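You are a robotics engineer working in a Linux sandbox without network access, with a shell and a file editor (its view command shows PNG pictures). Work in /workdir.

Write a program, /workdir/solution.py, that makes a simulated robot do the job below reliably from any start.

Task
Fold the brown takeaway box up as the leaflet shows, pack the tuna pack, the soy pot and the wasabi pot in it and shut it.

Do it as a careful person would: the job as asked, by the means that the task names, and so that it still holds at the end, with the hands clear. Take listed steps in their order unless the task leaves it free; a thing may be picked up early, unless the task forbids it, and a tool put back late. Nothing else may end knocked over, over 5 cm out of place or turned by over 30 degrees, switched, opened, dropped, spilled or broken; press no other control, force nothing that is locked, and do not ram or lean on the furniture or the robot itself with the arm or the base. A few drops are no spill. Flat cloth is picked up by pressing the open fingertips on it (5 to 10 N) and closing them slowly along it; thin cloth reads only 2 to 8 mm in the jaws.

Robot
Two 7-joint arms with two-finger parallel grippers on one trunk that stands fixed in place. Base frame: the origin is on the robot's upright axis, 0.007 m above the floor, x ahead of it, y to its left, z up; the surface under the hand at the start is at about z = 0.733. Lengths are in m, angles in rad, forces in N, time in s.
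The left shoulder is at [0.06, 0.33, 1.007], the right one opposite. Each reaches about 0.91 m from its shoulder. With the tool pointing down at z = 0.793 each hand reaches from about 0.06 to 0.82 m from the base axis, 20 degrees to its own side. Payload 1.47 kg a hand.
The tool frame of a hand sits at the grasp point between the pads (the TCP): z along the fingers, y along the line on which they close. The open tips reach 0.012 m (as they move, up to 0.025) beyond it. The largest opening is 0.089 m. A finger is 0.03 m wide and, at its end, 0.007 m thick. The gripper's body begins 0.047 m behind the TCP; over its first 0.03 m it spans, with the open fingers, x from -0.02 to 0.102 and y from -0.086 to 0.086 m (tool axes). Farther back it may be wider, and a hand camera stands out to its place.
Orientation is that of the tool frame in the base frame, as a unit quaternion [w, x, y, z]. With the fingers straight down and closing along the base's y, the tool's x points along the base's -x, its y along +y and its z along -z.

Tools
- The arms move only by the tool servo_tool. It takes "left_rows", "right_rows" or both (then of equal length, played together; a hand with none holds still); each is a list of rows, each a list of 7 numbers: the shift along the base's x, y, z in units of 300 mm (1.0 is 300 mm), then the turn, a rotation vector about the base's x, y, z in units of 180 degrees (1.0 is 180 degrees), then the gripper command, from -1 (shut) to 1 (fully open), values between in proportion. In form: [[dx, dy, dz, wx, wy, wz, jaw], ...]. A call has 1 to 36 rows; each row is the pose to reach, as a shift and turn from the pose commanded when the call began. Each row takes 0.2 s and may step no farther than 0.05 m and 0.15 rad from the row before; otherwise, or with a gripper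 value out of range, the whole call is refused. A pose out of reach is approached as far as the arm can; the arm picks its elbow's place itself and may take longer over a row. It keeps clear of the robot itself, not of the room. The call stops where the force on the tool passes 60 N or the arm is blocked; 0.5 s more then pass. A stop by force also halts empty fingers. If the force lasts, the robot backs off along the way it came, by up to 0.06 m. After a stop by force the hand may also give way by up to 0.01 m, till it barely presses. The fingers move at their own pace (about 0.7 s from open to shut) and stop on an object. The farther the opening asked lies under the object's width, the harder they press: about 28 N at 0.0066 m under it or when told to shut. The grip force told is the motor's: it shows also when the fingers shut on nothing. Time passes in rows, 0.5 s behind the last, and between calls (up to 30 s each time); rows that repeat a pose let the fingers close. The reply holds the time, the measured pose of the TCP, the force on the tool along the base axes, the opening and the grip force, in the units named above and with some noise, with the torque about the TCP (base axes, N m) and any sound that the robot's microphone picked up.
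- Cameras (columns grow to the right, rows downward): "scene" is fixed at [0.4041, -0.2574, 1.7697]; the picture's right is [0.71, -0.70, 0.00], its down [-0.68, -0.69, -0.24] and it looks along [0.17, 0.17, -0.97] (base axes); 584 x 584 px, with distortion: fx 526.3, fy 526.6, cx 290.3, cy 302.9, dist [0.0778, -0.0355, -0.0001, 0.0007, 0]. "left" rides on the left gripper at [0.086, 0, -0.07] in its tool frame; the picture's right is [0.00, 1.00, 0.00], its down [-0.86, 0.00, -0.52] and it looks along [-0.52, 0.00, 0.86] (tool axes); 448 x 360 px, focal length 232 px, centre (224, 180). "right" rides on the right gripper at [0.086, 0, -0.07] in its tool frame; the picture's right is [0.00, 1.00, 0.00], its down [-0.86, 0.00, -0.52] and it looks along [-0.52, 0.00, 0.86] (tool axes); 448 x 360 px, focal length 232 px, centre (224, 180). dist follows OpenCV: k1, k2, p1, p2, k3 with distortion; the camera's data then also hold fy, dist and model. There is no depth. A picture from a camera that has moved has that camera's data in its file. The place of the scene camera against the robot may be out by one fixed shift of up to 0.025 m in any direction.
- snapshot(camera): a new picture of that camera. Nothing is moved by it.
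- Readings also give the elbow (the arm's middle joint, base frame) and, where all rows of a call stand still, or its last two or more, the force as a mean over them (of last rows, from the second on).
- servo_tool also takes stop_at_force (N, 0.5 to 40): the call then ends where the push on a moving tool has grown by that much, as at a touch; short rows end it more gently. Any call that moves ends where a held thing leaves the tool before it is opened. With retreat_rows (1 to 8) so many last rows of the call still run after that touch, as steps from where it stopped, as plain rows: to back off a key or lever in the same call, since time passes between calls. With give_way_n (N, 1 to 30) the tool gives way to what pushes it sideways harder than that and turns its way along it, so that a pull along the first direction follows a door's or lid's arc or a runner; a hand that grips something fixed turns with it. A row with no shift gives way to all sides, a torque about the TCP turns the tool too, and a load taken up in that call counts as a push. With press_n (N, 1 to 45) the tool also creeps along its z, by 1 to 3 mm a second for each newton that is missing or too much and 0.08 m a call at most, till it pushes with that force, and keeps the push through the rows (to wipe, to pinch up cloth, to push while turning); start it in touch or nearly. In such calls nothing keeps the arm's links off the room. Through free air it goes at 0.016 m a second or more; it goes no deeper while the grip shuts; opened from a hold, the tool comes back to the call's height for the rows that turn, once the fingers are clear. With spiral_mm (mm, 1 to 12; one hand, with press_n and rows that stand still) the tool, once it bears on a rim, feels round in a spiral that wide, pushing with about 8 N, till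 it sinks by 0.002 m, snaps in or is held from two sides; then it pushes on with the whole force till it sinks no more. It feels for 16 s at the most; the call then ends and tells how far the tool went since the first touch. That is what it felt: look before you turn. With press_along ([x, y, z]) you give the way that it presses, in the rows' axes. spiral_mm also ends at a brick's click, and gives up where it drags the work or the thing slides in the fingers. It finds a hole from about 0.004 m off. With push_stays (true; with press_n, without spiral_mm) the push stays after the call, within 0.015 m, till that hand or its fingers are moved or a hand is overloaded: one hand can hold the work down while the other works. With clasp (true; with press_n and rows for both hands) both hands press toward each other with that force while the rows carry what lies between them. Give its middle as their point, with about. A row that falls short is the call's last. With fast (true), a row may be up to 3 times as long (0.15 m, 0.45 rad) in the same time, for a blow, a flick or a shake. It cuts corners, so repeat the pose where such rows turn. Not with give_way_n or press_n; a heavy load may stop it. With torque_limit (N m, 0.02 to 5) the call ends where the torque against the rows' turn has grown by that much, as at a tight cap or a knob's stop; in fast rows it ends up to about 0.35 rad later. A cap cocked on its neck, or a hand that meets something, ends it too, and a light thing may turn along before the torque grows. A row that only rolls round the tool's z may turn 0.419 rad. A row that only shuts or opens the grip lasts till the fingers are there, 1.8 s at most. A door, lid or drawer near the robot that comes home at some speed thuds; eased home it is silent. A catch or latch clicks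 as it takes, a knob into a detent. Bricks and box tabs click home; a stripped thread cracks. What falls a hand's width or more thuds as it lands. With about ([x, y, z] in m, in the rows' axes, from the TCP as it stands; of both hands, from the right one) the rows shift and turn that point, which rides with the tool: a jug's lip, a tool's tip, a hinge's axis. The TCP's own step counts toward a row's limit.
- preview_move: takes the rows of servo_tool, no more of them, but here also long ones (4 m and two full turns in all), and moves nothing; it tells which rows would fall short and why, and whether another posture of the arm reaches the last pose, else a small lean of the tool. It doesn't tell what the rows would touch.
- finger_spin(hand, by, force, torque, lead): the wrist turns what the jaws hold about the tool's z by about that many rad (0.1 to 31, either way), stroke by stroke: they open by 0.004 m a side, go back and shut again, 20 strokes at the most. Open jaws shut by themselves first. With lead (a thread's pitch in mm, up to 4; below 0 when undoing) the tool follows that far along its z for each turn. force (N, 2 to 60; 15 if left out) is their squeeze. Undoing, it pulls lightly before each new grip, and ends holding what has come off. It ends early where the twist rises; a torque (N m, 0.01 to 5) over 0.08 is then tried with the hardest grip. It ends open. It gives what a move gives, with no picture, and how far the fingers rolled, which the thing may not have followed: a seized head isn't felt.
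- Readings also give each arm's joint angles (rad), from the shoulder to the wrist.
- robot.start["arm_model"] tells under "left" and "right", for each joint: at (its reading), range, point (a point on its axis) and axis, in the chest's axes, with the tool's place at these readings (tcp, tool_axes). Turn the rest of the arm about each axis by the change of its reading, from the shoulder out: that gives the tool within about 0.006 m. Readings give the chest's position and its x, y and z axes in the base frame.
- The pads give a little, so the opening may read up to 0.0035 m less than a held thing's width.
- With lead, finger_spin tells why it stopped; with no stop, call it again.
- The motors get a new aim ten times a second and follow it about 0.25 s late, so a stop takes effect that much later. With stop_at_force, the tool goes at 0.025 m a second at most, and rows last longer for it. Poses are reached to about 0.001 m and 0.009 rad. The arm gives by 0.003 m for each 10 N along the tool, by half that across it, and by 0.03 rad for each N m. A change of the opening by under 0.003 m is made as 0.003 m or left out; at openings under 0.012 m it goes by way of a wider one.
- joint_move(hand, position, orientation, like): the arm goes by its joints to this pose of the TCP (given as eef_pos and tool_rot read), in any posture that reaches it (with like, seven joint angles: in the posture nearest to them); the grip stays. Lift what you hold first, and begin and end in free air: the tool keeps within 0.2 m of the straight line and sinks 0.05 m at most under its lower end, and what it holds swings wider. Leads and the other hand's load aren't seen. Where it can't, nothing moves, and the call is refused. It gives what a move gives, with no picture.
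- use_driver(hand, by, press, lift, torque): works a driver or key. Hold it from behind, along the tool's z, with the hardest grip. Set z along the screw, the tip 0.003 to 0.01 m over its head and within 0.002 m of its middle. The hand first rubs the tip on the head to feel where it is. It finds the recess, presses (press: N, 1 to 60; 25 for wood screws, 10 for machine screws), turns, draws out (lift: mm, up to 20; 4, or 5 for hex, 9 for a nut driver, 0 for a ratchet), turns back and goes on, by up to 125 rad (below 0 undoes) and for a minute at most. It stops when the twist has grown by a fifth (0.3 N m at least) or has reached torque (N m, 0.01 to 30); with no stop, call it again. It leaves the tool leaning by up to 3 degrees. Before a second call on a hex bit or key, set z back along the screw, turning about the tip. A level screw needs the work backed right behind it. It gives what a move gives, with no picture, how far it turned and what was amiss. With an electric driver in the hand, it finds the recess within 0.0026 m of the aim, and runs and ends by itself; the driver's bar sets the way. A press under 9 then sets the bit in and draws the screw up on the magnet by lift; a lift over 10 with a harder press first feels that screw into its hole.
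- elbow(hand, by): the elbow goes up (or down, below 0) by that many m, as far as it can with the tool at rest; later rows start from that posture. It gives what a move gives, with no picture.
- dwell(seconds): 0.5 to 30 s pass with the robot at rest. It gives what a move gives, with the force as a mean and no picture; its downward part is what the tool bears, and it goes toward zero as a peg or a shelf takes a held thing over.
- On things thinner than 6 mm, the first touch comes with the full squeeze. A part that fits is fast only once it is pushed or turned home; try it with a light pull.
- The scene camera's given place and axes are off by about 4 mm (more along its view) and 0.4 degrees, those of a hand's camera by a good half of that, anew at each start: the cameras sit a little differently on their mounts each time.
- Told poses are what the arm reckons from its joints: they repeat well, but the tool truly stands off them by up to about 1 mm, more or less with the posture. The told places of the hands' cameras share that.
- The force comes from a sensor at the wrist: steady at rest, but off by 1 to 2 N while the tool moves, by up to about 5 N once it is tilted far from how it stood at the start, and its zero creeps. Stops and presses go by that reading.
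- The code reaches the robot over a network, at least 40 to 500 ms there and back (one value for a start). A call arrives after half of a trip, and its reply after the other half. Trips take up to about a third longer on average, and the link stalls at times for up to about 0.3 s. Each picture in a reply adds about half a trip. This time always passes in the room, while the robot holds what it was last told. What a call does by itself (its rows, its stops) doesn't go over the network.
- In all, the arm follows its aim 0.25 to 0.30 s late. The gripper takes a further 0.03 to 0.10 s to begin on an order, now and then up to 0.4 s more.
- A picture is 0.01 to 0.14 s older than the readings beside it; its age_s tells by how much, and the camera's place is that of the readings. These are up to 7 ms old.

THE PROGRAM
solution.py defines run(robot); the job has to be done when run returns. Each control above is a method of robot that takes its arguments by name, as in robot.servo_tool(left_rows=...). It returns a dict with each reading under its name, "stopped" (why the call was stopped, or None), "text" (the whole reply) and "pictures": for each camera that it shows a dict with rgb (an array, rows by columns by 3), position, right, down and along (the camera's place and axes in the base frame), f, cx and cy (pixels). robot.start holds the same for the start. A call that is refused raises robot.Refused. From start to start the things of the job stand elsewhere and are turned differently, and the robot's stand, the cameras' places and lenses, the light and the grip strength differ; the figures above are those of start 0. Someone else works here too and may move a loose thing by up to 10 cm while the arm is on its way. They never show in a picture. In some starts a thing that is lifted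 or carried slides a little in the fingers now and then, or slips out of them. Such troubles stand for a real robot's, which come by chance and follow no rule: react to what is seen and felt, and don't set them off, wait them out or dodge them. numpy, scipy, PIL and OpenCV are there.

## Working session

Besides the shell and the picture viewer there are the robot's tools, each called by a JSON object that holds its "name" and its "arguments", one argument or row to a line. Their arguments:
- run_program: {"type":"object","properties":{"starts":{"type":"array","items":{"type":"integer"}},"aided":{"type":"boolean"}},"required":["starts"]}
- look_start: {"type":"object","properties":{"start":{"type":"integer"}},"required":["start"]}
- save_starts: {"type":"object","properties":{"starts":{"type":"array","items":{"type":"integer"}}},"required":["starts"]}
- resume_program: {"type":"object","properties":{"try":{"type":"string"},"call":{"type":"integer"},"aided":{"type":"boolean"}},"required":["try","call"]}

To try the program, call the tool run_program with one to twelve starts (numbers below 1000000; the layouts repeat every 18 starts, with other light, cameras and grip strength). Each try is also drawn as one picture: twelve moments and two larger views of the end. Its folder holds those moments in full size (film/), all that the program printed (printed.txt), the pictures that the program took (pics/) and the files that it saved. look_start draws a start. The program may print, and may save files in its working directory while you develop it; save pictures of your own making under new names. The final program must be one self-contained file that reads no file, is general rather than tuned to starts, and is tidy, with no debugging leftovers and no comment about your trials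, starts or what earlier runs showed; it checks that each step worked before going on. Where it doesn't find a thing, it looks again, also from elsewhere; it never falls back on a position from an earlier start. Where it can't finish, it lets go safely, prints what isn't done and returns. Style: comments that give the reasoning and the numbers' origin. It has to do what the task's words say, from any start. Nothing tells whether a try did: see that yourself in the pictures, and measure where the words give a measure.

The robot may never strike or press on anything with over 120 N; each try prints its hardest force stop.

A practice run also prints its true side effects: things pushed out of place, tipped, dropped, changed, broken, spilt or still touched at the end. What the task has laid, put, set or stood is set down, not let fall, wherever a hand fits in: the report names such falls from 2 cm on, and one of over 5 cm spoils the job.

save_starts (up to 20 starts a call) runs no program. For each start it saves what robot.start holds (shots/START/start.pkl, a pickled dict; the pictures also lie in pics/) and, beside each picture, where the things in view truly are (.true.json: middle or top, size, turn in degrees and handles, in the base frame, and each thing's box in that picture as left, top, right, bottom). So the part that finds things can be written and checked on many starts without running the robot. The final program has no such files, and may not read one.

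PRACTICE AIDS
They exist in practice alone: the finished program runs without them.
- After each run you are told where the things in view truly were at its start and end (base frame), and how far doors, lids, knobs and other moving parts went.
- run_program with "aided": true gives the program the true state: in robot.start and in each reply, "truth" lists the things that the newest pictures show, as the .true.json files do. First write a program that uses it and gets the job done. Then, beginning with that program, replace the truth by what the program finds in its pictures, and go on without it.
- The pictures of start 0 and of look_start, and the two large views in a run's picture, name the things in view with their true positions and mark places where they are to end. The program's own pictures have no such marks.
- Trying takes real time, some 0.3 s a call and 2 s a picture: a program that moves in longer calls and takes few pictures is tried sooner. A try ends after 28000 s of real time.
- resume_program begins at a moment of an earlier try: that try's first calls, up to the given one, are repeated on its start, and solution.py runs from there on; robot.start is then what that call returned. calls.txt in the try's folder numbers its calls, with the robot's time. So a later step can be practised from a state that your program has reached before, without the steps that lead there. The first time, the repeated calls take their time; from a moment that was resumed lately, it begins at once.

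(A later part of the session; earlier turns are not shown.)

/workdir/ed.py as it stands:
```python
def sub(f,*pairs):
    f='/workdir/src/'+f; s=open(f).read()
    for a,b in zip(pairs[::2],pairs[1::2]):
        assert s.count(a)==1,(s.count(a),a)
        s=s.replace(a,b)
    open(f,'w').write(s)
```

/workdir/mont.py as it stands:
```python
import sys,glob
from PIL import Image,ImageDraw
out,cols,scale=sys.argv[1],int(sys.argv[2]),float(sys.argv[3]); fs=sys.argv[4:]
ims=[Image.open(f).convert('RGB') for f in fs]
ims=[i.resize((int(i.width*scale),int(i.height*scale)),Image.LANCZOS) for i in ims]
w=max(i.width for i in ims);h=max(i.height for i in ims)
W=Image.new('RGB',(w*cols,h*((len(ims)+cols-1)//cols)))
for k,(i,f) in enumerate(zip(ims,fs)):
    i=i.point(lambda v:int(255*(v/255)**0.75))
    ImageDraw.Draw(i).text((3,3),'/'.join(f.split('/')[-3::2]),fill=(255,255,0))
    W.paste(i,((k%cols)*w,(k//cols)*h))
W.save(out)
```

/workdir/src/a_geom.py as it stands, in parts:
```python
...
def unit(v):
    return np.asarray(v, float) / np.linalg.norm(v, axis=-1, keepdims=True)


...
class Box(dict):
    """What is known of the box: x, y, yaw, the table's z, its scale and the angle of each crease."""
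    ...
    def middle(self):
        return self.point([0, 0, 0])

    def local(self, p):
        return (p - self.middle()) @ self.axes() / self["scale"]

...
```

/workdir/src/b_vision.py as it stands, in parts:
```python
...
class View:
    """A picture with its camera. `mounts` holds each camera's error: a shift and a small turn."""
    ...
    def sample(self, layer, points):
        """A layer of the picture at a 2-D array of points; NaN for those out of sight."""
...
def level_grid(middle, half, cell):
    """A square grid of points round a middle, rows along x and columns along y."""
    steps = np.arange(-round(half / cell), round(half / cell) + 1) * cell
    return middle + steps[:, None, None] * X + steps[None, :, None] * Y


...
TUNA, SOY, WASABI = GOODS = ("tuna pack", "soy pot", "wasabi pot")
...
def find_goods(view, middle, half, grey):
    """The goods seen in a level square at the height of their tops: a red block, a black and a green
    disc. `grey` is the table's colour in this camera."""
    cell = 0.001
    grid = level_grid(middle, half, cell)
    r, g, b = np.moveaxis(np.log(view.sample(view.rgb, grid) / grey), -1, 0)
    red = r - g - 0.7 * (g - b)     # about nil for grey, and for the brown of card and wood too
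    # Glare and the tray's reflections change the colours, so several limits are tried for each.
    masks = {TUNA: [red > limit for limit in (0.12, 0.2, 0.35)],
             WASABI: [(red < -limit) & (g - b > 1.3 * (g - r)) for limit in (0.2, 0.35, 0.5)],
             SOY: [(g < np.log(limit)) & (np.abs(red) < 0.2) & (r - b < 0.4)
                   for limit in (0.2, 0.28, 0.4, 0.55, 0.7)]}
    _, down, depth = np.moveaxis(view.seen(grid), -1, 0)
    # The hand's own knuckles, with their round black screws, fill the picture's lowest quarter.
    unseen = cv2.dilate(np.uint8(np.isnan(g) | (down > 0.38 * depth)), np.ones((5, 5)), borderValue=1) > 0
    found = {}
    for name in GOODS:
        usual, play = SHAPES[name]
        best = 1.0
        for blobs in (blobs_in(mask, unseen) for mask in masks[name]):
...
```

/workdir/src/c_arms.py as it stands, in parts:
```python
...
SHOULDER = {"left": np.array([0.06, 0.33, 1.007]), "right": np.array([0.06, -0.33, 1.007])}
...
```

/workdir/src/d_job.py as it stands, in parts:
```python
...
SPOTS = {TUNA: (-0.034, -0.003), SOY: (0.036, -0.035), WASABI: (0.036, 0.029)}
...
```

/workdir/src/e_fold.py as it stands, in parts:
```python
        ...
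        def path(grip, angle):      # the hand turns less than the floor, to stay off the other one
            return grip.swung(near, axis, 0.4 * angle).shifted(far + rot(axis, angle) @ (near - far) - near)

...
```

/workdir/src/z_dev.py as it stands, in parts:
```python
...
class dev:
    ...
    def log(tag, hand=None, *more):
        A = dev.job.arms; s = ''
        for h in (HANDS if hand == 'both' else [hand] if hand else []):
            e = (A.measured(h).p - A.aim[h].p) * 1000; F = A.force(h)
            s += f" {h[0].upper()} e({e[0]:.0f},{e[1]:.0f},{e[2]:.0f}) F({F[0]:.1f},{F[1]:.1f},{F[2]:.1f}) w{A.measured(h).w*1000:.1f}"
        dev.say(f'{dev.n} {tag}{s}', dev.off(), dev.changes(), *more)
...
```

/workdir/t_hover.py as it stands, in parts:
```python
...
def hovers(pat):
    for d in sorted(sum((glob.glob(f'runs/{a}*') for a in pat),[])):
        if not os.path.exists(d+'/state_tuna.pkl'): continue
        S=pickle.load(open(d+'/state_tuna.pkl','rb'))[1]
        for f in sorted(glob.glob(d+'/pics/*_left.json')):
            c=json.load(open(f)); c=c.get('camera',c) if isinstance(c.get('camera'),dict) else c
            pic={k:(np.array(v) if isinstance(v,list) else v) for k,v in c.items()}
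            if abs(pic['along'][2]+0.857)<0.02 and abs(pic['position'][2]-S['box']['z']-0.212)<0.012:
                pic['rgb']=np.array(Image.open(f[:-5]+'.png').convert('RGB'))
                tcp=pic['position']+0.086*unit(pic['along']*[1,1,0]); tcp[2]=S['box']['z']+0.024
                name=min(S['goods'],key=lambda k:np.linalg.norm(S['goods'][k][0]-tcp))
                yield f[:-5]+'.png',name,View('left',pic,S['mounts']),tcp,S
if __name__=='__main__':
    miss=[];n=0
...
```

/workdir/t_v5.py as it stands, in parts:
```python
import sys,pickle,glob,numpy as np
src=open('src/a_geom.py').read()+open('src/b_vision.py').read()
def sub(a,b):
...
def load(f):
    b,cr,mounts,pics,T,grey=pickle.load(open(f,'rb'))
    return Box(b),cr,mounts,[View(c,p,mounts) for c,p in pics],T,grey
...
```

View /workdir/v/m.png

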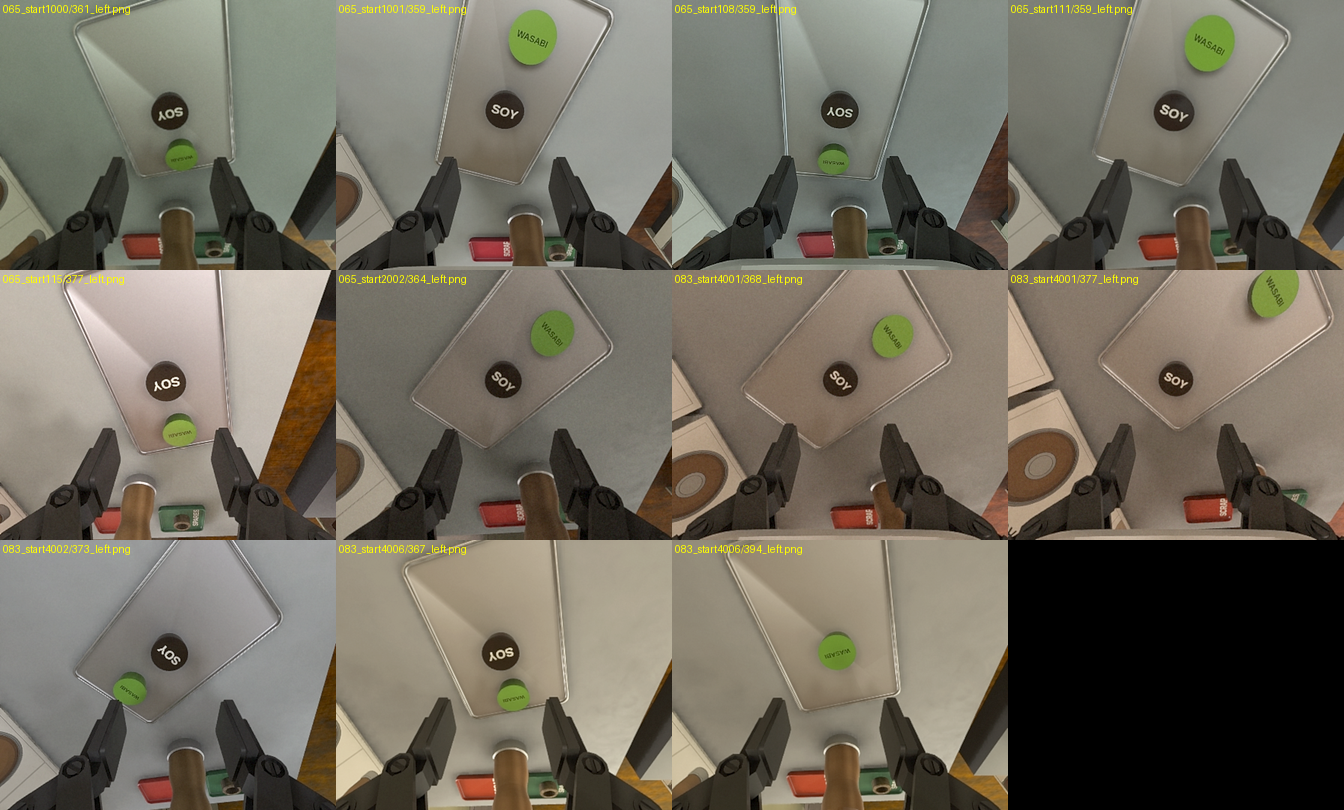

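```bash
cd /workdir && cat > t_soy.py <<'EOF'
from t_hover import *
import t_hover as H
tiles=[]
for f,name,v,tcp,S in hovers(['065','083']):
    grid=level_grid(tcp,0.04,0.001); rgb=v.sample(v.rgb,grid)
    r,g,b=np.moveaxis(np.log(rgb/S['grey']),-1,0); red=r-g-0.7*(g-b)
    c=np.hypot(*np.mgrid[-40:41,-40:41])<17
    if np.median(g[c])<np.log(0.6) and abs(np.median(red[c]))<0.15 and np.percentile(red[c],90)<.3:
        ok=SOY in find_goods(v,tcp,0.15,S['grey'])
        print(f[5:20],ok,'g %.2f %.2f %.2f'%tuple(np.exp(np.percentile(g[c],[10,50,70]))),'red %.2f r-b %.2f %.2f'%(np.median(red[c]),*np.percentile((r-b)[c],[50,90])),'ring g %.2f'%np.exp(np.median(g[~c])),np.round(S['grey']))
        tiles.append(np.vstack([np.uint8(rgb.clip(0,255))]+[np.uint8(255*((g<np.log(l))&(np.abs(red)<0.2)&(r-b<0.4)))[...,None].repeat(3,2) for l in (0.2,0.28,0.4,0.55,0.7)]))
Image.fromarray(np.hstack(tiles)).save('v/m.png')
EOF
python3 t_soy.py
```

```text
065_start1000/p False g 0.20 0.22 0.61 red 0.08 r-b 0.53 0.65 ring g 1.02 [ 93. 102.  88.]
065_start1001/p False g 0.17 0.20 0.43 red 0.06 r-b 0.41 0.55 ring g 0.71 [134. 135. 128.]
065_start108/pi False g 0.23 0.25 0.47 red 0.01 r-b 0.38 0.48 ring g 0.89 [105. 113. 105.]
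065_start111/pi False g 0.21 0.30 0.59 red 0.10 r-b 0.25 0.51 ring g 0.87 [110. 112. 102.]
065_start115/pi False g 0.22 0.24 0.56 red 0.06 r-b 0.46 0.57 ring g 0.84 [171. 160. 146.]
065_start117/pi True g 0.26 0.28 0.63 red 0.03 r-b 0.15 0.26 ring g 0.88 [139. 137. 137.]
065_start127/pi True g 0.21 0.24 0.59 red 0.02 r-b 0.29 0.39 ring g 0.77 [151. 149. 158.]
065_start2002/p False g 0.19 0.21 0.42 red 0.05 r-b 0.46 0.61 ring g 0.90 [94. 91. 81.]
065_start3003/p True g 0.27 0.29 0.51 red 0.05 r-b 0.31 0.43 ring g 0.97 [156. 162. 150.]
083_start4001/p False g 0.21 0.24 0.44 red 0.01 r-b 0.48 0.64 ring g 0.90 [116. 101.  87.]
083_start4001/p False g 0.22 0.26 0.48 red 0.01 r-b 0.49 0.65 ring g 0.97 [116. 101.  87.]
083_start4002/p False g 0.17 0.19 0.47 red 0.01 r-b 0.48 0.57 ring g 0.71 [125. 126. 124.]
083_start4003/p True g 0.26 0.27 0.56 red 0.06 r-b 0.36 0.41 ring g 1.03 [89. 91. 85.]
083_start4004/p True g 0.28 0.31 0.68 red 0.06 r-b 0.29 0.36 ring g 1.10 [133. 129. 132.]
083_start4005/p True g 0.23 0.27 0.67 red 0.02 r-b 0.23 0.41 ring g 0.82 [113. 115. 114.]
083_start4006/p False g 0.24 0.25 0.69 red -0.02 r-b 0.54 0.64 ring g 1.04 [119. 110.  93.]
```

View /workdir/v/m.png

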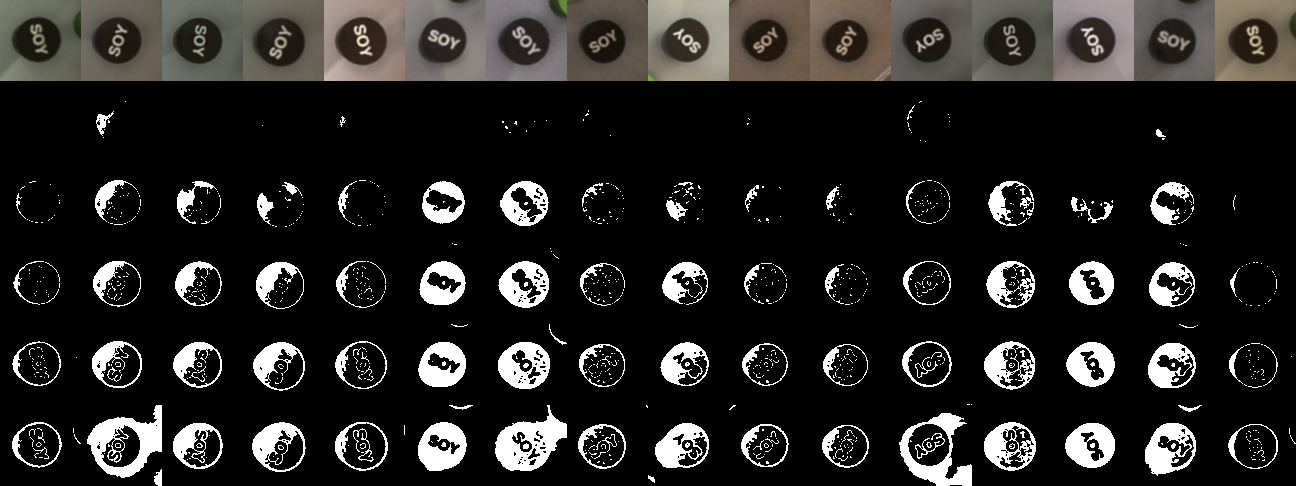

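```bash
cd /workdir && cat > t_soy2.py <<'EOF'
from t_hover import *
from multiprocessing import Pool
LAY=pickle.load(open('lay.pkl','rb'))
def one(d):
    S=pickle.load(open(d+'/state_tuna.pkl','rb'))[1]; B=Box(S['box']); L=LAY[int(d.split('start')[1])%18]; out=[]
    seen_hover=0
    for f in sorted(glob.glob(d+'/pics/*_left.json')):
        pic={k:(np.array(v) if isinstance(v,list) else v) for k,v in json.load(open(f)).items()}
        h=pic['position'][2]-B['z']; a=pic['along'][2]; n=int(os.path.basename(f)[:3])
        if abs(a+0.857)<0.02 and abs(h-0.212)<0.012 and n>300: kind='hover'; mid=pic['position']+0.086*unit(pic['along']*[1,1,0]); half=.15
        elif a<-0.93 and abs(h-0.33)<0.02 and n>300: kind='look'; mid=pic['position']-[0,.03,0]; half=.22
        elif a<-0.93 and abs(h-0.43)<0.03 and n<10: kind='survey'; mid=np.array([.58,.17,0]); half=.3
        else: continue
        mid[2]=B['z']+0.024; pic['rgb']=np.array(Image.open(f[:-5]+'.png').convert('RGB'))
        F={k:t for k,t in find_goods(View('left',pic,S['mounts']),mid,half,S['grey']).items() if np.linalg.norm(t.middle-SHOULDER['left'])<.81}
        if kind=='look' and np.linalg.norm((mid-B.middle())[:2])<.11: kind='box'
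        s=''
        for k,t in F.items():
            e1=np.linalg.norm((t.middle-L['T'][k]['centre'])[:2]); e2=np.linalg.norm(B.local(t.middle)[:2]-SPOTS[k])
            s+=k[0] if e1<.011 else k[0].upper() if e2<.011 else f'<{k[0]}{n} {e1*1000:.0f} {e2*1000:.0f}>'
        out.append({'survey':'','look':'l:','hover':'h:','box':'b:'}[kind]+s)
    return d[5:].replace('start','')+' '+' '.join(out)
if __name__=='__main__':
    ds=[d for d in sorted(sum((glob.glob(f'runs/{a}*') for a in sys.argv[1:]),[])) if os.path.exists(d+'/state_tuna.pkl')]
    with Pool(4) as p: print('\n'.join(p.map(one,ds)))
EOF
python3 t_soy2.py 063 064 065 083 > v/old.txt; PYTHONPATH=. python3 - <<'EOF'
from ed import sub
sub('b_vision.py','''(r - b < 0.4)
                   for limit in (0.2, 0.28, 0.4, 0.55, 0.7)]}''','''(r - b < brown)
                   for limit in (0.14, 0.2, 0.28, 0.4, 0.55, 0.7) for brown in (0.4, 0.6, 0.9)]}''')
EOF
python3 t_soy2.py 063 064 065 083 > v/new.txt; echo old $(grep -o 's' v/old.txt | wc -l) $(grep -o 'S' v/old.txt | wc -l) $(grep -o '<' v/old.txt | wc -l); cat v/new.txt
```

```text
old 184 28 17
063_1 tsw l:tsw h:tsw b:T l:sw h:sw b:T b:TS l:w h:w b:TW
063_10 tsw l:tsw h:ts l:tsw h:ts l:tsw h:ts l:tsw h:ts l:tsw h:ts l:tsw l:tsw l:tsw h:ts l:tsw h:ts l:tsw h:ts l:tsw h:ts l:tsw h:ts l:tsw l:tsw l:tsw h:ts l:tsw h:ts l:tsw h:ts l:tsw h:ts l:tsw h:ts l:tsw l:tsw l:tsw h:ts l:tsw h:ts l:tsw h:ts l:tsw h:ts l:tsw h:ts l:tsw l:tsw
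063_11 tsw l:t h:ts b:T l:s h:sw b:T b:TS l:w h:w b:TW
063_12 tsw l:tsw h:ts b:T l:sw h:sw b:T b:T l:w h:w b:TW
063_13 tsw l:tw h:tsw b:T l:sw h:sw b:T b:T<s377 437 344> l:w h:w b:TW
063_14 tsw l:tsw h:ts b:T l:sw h:sw b:T b:TS l:w h:w b:TW
063_17 tsw l: l: l: l:<w397 268 452> l: l: b: b: b: l: l: l: l:<w423 268 452> l: l:<w427 246 377> b: b: b: l: l: l: l:<w449 268 453> l: l:<w453 246 376> b: b: b: l: l: l: l:<w475 267 452> l: l:<w479 246 377> b: b: b:
063_2 tsw l:tsw h:tsw b:T l:sw h:sw b:T b:TS l:w h:w b:TW
063_6 sw l:tsw h:ts l:<t370 69 218>sw h:<t372 62 225> b:T l:sw h:sw b:T b:TS l:w h:w b:TW
063_8 tsw l:ts h:ts b:T l:sw h:sw b:T b:TS<w376 394 352> l:w h:w b:TW
063_9 tsw l:tsw h:ts b:T l:sw h:sw l:<s371 49 365>w h:<s373 50 366>w b:T b:TS l:w h:w b:TW
064_10 tsw l:tsw h:ts b:T l:sw h:sw b:T b:TS l:w h:w b:TW
064_15 tsw l:tsw h:tsw b:T l:sw h:sw b:T b:TS l:w h:w b:TW
064_16 tsw l:t<s345 201 610> h:ts b:T l:sw h:sw b:T b:TS l:w h:w b:TW
064_17 tsw l:tsw h:tsw b:T l:sw h:sw b:T b:TS l:w h:w b:TW
064_21 tsw l:ts h:ts b:T l:sw h:sw l:<s366 68 385>w h:<s368 70 387> b:T b:TSw l:w h:w b:TW
064_25 tsw l:tsw h:ts b:T l:sw h:sw b:T b:TS l:w h:w b:TW
064_35 tsw l:tsw h:ts b:T l:sw h:sw b:T b:TS l:w h:w b:TW
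064_4 tw l:tsw h:tsw b:T l:sw h:sw b:T b:TSw l:w h:w b:TW
065_1000 tsw l:tsw h:ts b:T l:sw h:sw b:T b:TS l:w h:w b:TW
065_1001 tsw l:t h:ts b:T l:s h:sw b:T b:T<s372 469 344> l:w h:w b:TW
065_108 tsw l:ts h:ts b:T l:sw h:sw b:T b:TS l:w h:w b:TW
065_111 tsw l:t h:ts b:T l:sw h:sw b:T b:TSw l:w h:w b:TW
065_115 tsw l:tsw h:ts l:tsw h:ts l:tsw h:ts b:T l:sw h:sw b:T b:TS<w390 215 289> l:w h:w b:TW
065_117 tsw l:tsw h:ts b:T l:sw h:sw b:T b:TS l:w h:w b:TW
065_127 tsw l:tsw h:tsw b:T l:sw h:sw b:T b:TS l:w h:w b:TW
065_2002 tw l:tsw h:tsw b:T l:sw h:sw b:T b:TSw l:w h:w b:TW
065_3003 tsw l:tsw h:tsw b:T l:sw h:sw b:T b:TS l:w h:w b:TW
083_4001 tsw l:tw h:tsw b:T l:sw h:sw l:<s375 57 499>w h:<s377 58 500> b:T b:T l:w h:w b:TW
083_4002 sw l:tsw h:ts b:T l:sw h:sw b:T b:TS l:w h:w b:TW
083_4003 tsw l:tsw h:ts b:T l:sw h:sw b:T b:TS l:w h:w b:TW
083_4004 tsw l:t h:ts b:T l:sw h:sw b:T b:TS l:w h:w b:TW
083_4005 tsw l:tsw h:ts b:T l:sw h:sw b:T b:TS l:w h:w b:TW
083_4006 tsw l:tsw h:ts b:T l:sw h:sw b:T b:TS l:w h:w l:<w392 55 261> h:<w394 53 263> b:TW
```

```bash
cd /workdir && ls runs/083_start4001/pics | grep left.png | tail -9 | tr '\n' ' '; python3 mont.py v/m.png 3 1 runs/064_start16/pics/345_left.png runs/063_start13/pics/377_left.png runs/065_start115/pics/390_left.png $(ls runs/083_start4001/pics/*left.png | tail -7 | head -2) runs/063_start17/pics/397_left.png
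```

```text
375_left.png 377_left.png 389_left.png 391_left.png 393_left.png 395_left.png 407_left.png 410_left.png 440_left.png 
```

View /workdir/v/m.png

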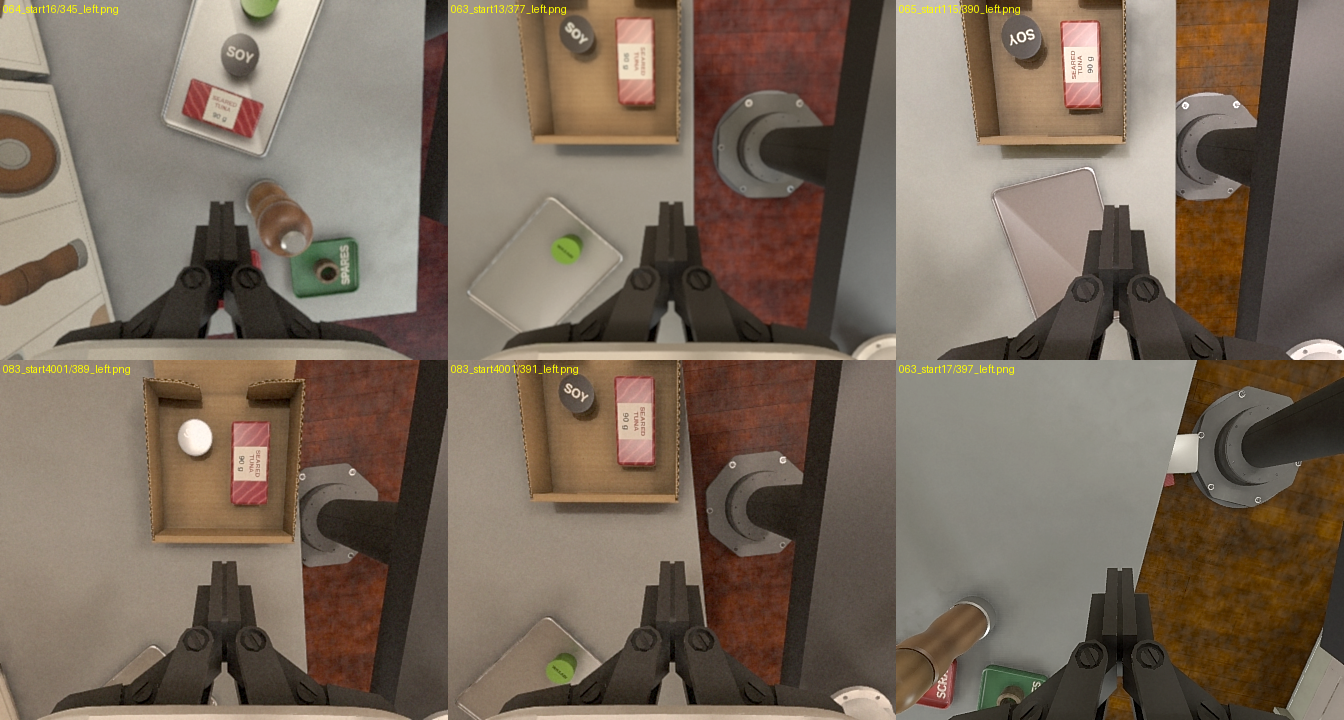

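```bash
cd /workdir && ls && cat mk && wc -l src/* && cat src/f_pack.py
```

```text
L
L2
bak
dev
ed.py
kin.py
lay.pkl
mk
mont.py
pics
rect.py
runs
shots
solution.py
src
start0
t_cl.py
t_draw.py
t_dry.py
t_f.py
t_g.py
t_g2.py
t_g3.py
t_hover.py
t_ik.py
t_it.py
t_lay.py
t_lid.py
t_mv.py
t_out.py
t_out2.py
t_ov.py
t_reach.py
t_soy.py
t_soy2.py
t_tip.py
t_tr.py
t_v1.py
t_v2.py
t_v3.py
t_v4.py
t_v5.py
t_w.py
tab.py
tab2.py
tr.py
v
x_hold.py
x_look.py
#!/usr/bin/env python3
"""mk [last] [try first]: dev build; mk final: clean build"""
import sys,glob,base64,pickle
a=sys.argv[1:]
src=''.join(open(f).read() for f in sorted(glob.glob('/workdir/src/[a-y]*.py')))
if a==['final']:
    src=''.join(l for l in src.splitlines(True) if not l.rstrip().endswith('#DEV'))
else:
    last=a[0] if a else None; st=first=None
    if len(a)>1:
        first=a[2]; d=glob.glob(f'/workdir/runs/{a[1]}*')[0]; b=open(f'{d}/state_{first}.pkl','rb').read(); st=base64.b64encode(b); print(d,'call',pickle.loads(b)[0])
    src+=open('/workdir/src/z_dev.py').read()+f'STATE={st!r}\nFIRST={first!r}\nLAST={last!r}\n'
compile(src,'solution.py','exec'); open('/workdir/solution.py','w').write(src)
  219 src/a_geom.py
  258 src/b_vision.py
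  162 src/c_arms.py
  226 src/d_job.py
  414 src/e_fold.py
  204 src/f_pack.py
   66 src/g_run.py
   74 src/z_dev.py
 1623 total

    # ---------------------------------------------------------------------------- packing

    def note_goods(self, view, place, half):
        """Remembers and gives the goods that a view shows round a place."""
        found = find_goods(view, self.over(place, TRAY_FLOOR + GOODS_HEIGHT), half, self.grey)
        # What seems to lie out of reach is a drawing on the leaflets behind the table.
        found = {name: thing for name, thing in found.items()
                 if np.linalg.norm(thing.middle - SHOULDER["left"]) < 0.81}
        dev.goods(found)  #DEV
        self.goods.update(found)
        return found

    def look_for(self, name, place, half):
        """Looks round a place from two stands, for a finger or a lamp's glare may hide a thing from one."""
        for aside in ([0, 0.03, 0], [-0.08, 0.08, 0]):
            self.arms.go("left", looking_down(self.over(place + aside, 0.33), -90), rest=0.4)
            if name in self.note_goods(self.look(["left"])[0], place, half):
                return True
        return False

    def seek(self, name):
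        """Looks for one of the goods where it was last seen, and then farther and farther round."""
        last, box = self.goods[name].middle if name in self.goods else SURVEY_EYES["left"], self.box.middle()
        for place in (last, last - 0.1 * X, (last + box) / 2, box):
            if self.look_for(name, place, 0.22):
                return self.goods[name]
        raise Trouble(f"the {name} is not to be seen")

    def plan_grip(self, name):
        """The grip from above that leaves the fingers most room beside the other goods and the walls."""
        thing, card = self.goods[name], self.box.edges()[0]
        in_the_way = np.vstack([card[card[:, 2] > self.box["z"] + 0.02]]
                               + [self.goods[other].outline() for other in self.goods if other != name])
        # The hand's camera stays on the side away from the tall things behind the tray.
        if name == TUNA:
            wide = thing.width + 0.012
            headings = [wrap(np.degrees(np.arctan2(thing.along[1], thing.along[0])) + 75, 180) - 75]
        else:
            wide = thing.width + 0.02
            headings = sorted(range(-165, 1, 15), key=lambda heading: abs(heading + 90))

        def room(heading):
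            off = np.abs((in_the_way - thing.middle) @ rot(Z, heading))[:, :2]
            return min(0.015, (off - [FINGER_WIDE, wide / 2 + FINGER_THICK]).max(axis=1).min())

        R = frame(-Z, rot(Z, max(headings, key=room)) @ X)
        return tips_at(self.over(thing.middle, TRAY_FLOOR + GRIP_HEIGHT), R, thing.width).opened(wide)

    def carrying(self):
        """Whether something as wide as one of the goods keeps the left jaws from closing."""
        asked, w = self.arms.aim["left"].w, self.arms.measured("left").w
        return 0.015 < asked < w - 0.004 and self.arms.reply["left_finger_force"] > 8

    def pick(self, name):
        """Takes one of the goods in the left hand; gives whether that worked."""
        arms = self.arms
        first = self.plan_grip(name)
        arms.go("left", first.shifted(0.11 * Z), rest=0.4)
        self.note_goods(self.look(["left"])[0], first.p, 0.15)
        grip = self.plan_grip(name)
        if np.linalg.norm(grip.p - first.p) > 0.015:    # moved meanwhile
            return False
        arms.go("left", grip.shifted(0.055 * Z), rest=0.2)
        arms.go("left", grip, step=0.005, touch=5)
        # A finger's thicker part may meet the next pot on the last few mm; the tips are deep enough then.
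        if arms.measured("left").p[2] < grip.p[2] + 0.008:
            arms.grip("left", self.goods[name].width - 0.014)
            dev.log("grip", "left", arms.reply["left_finger_force"])  #DEV
        if not self.carrying():
            arms.grip("left", grip.w)
            arms.rise("left", 0.11, step=0.02)
        return self.carrying()

    def put(self, name):
        """Carries what is held to its spot, low till the box's wall comes; gives whether it got there."""
        arms, held = self.arms, self.arms.aim["left"]
        height = held.p[2] - self.box["z"] - TRAY_FLOOR + CARD
        down = Pose(self.box.point([*SPOTS[name], height]), self.box.axes() @ frame(-Z, -Y), held.w)
        way = [between(held, down, t) for t in np.linspace(0, 1, 16)]
        gaps = [np.linalg.norm(self.box.local(pose.p)[:2]) for pose in way]
        lifts = np.interp(gaps, [0.2, 0.23], [RIM + 0.014, GOODS_HEIGHT + 0.014])
        arms.go("left", [pose.shifted(lift * Z) for pose, lift in zip(way, lifts)], step=0.025)
        dev.log("carried", "left")  #DEV
        if not self.carrying():
            return False
        arms.touch_down("left", down, 0.022)
        arms.grip("left", arms.measured("left").w + 0.01)
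        dev.log("set", "left")  #DEV
        arms.rise("left", 0.1, step=0.02)
        return True

    def pack(self, name):
        """Puts one of the goods on its spot and looks at it there. After a miss, a slip or a poor
        landing it is taken up again from wherever it lies."""
        self.seek(name)
        for _ in range(5):
            if not (self.pick(name) and self.put(name)):
                self.seek(name)
            elif not self.look_for(name, self.box.middle(), 0.1):
                return      # it was felt to land on the box's floor
            if (np.abs(self.box.local(self.goods[name].middle)[:2] - SPOTS[name]) < (0.008, 0.013)).all():
                return
        if np.abs(self.box.local(self.goods[name].outline())[:, :2]).max() > 0.075:
            raise Trouble(f"the {name} could not be put in the box")

    # --------------------------------------------------------------------------- shutting

    def tuck_wing(self):
        """The right hand swings the lid over. Its open jaws straddle the lid's near edge, so that
        one finger leads the lid while the other tucks the springy wing in behind the side."""
        arms, w = self.arms, 0.068

        def under(y, z):
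            return self.at([-0.078, y, z], leaning(-Y, 30, -Y), w, (-0.014, 0))

        def leading(angle, tuck=0.0):
            along, outside = raised(-Y, angle), raised(-Y, angle - 90)
            jaws = X * cosd(30 * tuck) + outside * sind(30 * tuck)
            fingers = raised(Y, -60)
            fingers = unit(fingers - jaws * (fingers @ jaws))
            R = frame(fingers, np.cross(fingers, jaws))
            on_lid = CARD / 2 - w / 2 * jaws @ outside + 0.014 * abs(R[:, 0] @ outside)
            on_wing = -0.112 + 0.037 * tuck + w / 2 * jaws[0] - 0.014 * abs(R[0, 0])
            return self.at([on_wing, -END_Y, WALL + CARD / 2] + 0.126 * along + on_lid * outside, R, w)

        arms.go("left", self.at([0, 0.12, 0.16], LEFT_UPRIGHT, 0.04))
        arms.unwind("right", self.at([0, -0.38, 0.26], RIGHT_FOLDING))
        self.locate()
        self.grip_front()       # squares the box more exactly than it can be seen
        dev.log("squared", "left")  #DEV
        arms.grip("left", 0.04)
        # Tucking pushes sideways high above the table: it takes this much to keep the box down.
        R = leaning(Y, 42, X)      # out of the flap's way
        arms.go("left", [self.at([0, 0.088, 0.08], LEFT_UPRIGHT, 0.04), self.at([0, 0.1, 0.09], R)])
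        self.press_front(self.at([-0.025, 0.0885, RIM], R, 0, (0, -FINGER_THICK)), 38)
        dev.log("held", "left")  #DEV
        lift = [under(-END_Y - CARD / 2 - r * cosd(a), CARD / 2 + r * sind(a))
                for a, r in zip(np.linspace(15, 90, 10), np.linspace(0.208, 0.185, 10))]
        lift += [leading(100), leading(118)]
        arms.go("right", [under(-0.36, 0.2), under(-0.34, 0.06)] + lift, step=0.02, rest=0.4)
        arms.tare("right")
        self.expect(35, 20, "back", "lid")
        # The wings' edges pass the rim at about 134 degrees.
        arms.go("right", [leading(120, 0.5), leading(122, 1), leading(130, 1), leading(138, 1)], step=0.012)
        dev.log("tuck", "right")  #DEV
        if arms.force("right") @ self.way(raised(-Y, 48)) > 6:
            arms.go("right", [leading(122, 1)] + lift[::-1], step=0.02)
            raise Trouble("a wing did not go in")
        arms.go("right", [leading(147, 1), leading(148, 0.5), leading(149), leading(156)], step=0.012)
        dev.log("tucked", "right")  #DEV
        self.expect(87, 4, "back", "near wing")
        self.expect(65, 15, "lid")
        arms.rise("left", 0.002, step=0.005)
        off_wall = arms.aim["left"].shifted(self.way([0, 0.04, 0.01]))
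        arms.go("left", [off_wall, self.at([0.045, 0.18, 0.14], R)], step=0.02)

    def tuck_flap(self):
        """The left hand takes the lid over and tucks the flap in the same way, while the right one
        backs the box. Then the right one presses the lid home."""
        arms, w = self.arms, 0.056

        def leading(angle, tuck=0.0):
            along, outside = raised(-Y, angle), raised(-Y, angle - 90)
            # Tucked, the flap stands at about 112 degrees; it passes the wall from 97 on.
            reach = LID + 0.026 - 0.037 * tuck - w * cosd(30)
            on_lid = [0.045, -END_Y - 0.002, WALL + CARD / 2] + reach * along + CARD / 2 * outside
            return self.at(on_lid, leaning(Y, angle - 150, X), w, (0, w / 2))

        def behind(gap, z):
            return self.at([0.04, -END_Y - CARD / 2 - FINGER_WIDE - gap, z], RIGHT_UPRIGHT)

        arms.go("left", [leading(160).shifted(0.08 * Z), leading(160)], step=0.015)
        dev.log("taken", "both")  #DEV
        aside = self.at([-0.07, -0.12, 0.12], RIGHT_HOLDING)    # the way round the left hand
        arms.go("right", [arms.aim["right"].shifted(0.03 * Z), aside, behind(0.03, 0.08), behind(0.03, 0.025)])
        arms.go("right", behind(0.001, 0.025), step=0.01, rest=0.2)
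        arms.tare("left"); arms.tare("right")  #DEV
        dev.log("backed", "both")  #DEV
        arms.go("left", leading(161, 1), step=0.006, rest=0.2)
        dev.log("flap", "both")  #DEV
        # The flap's edge passes the rim at about 166 degrees.
        arms.go("left", [leading(165, 1), leading(169, 1)], step=0.004, rest=0.2)
        dev.log("flap in", "both")  #DEV
        arms.go("left", leading(168.5, 0.5), step=0.006)
        dev.log("flap free", "both")  #DEV
        above, down = (self.at([-0.055, 0.045, z], RIGHT_HOLDING) for z in (0.11, RIM - 0.001))
        arms.go("right", [behind(0.02, 0.025), behind(0.02, 0.08), aside, above])
        arms.tare("right")  #DEV
        arms.go("right", down, step=0.005, rest=3)
        dev.log("down", "both")  #DEV
        arms.move({hand: arms.relaxed(hand).shifted(0.04 * Z) for hand in HANDS}, step=0.01)
        dev.log("off", "both")  #DEV
        self.check_lid()

    def check_lid(self):
        """Gives the lid time to spring open, and looks at it."""
        self.arms.move({"left": self.at([0, 0.2, 0.1], leaning(Y, 35, X)),
                        "right": self.at([0, -0.12, 0.2], RIGHT_HOLDING)}, rest=8)
        self.expect(90, 1, "back", "lid", "flap")
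        # From behind, a lid that is up by more than some 6 degrees shows beyond the front wall.
        if shows_at(self.box, self.locate(strict=False)[1:2], "lid", 75):
            self.expect(70, 15, "lid")
            raise Trouble("the lid did not stay shut")
```

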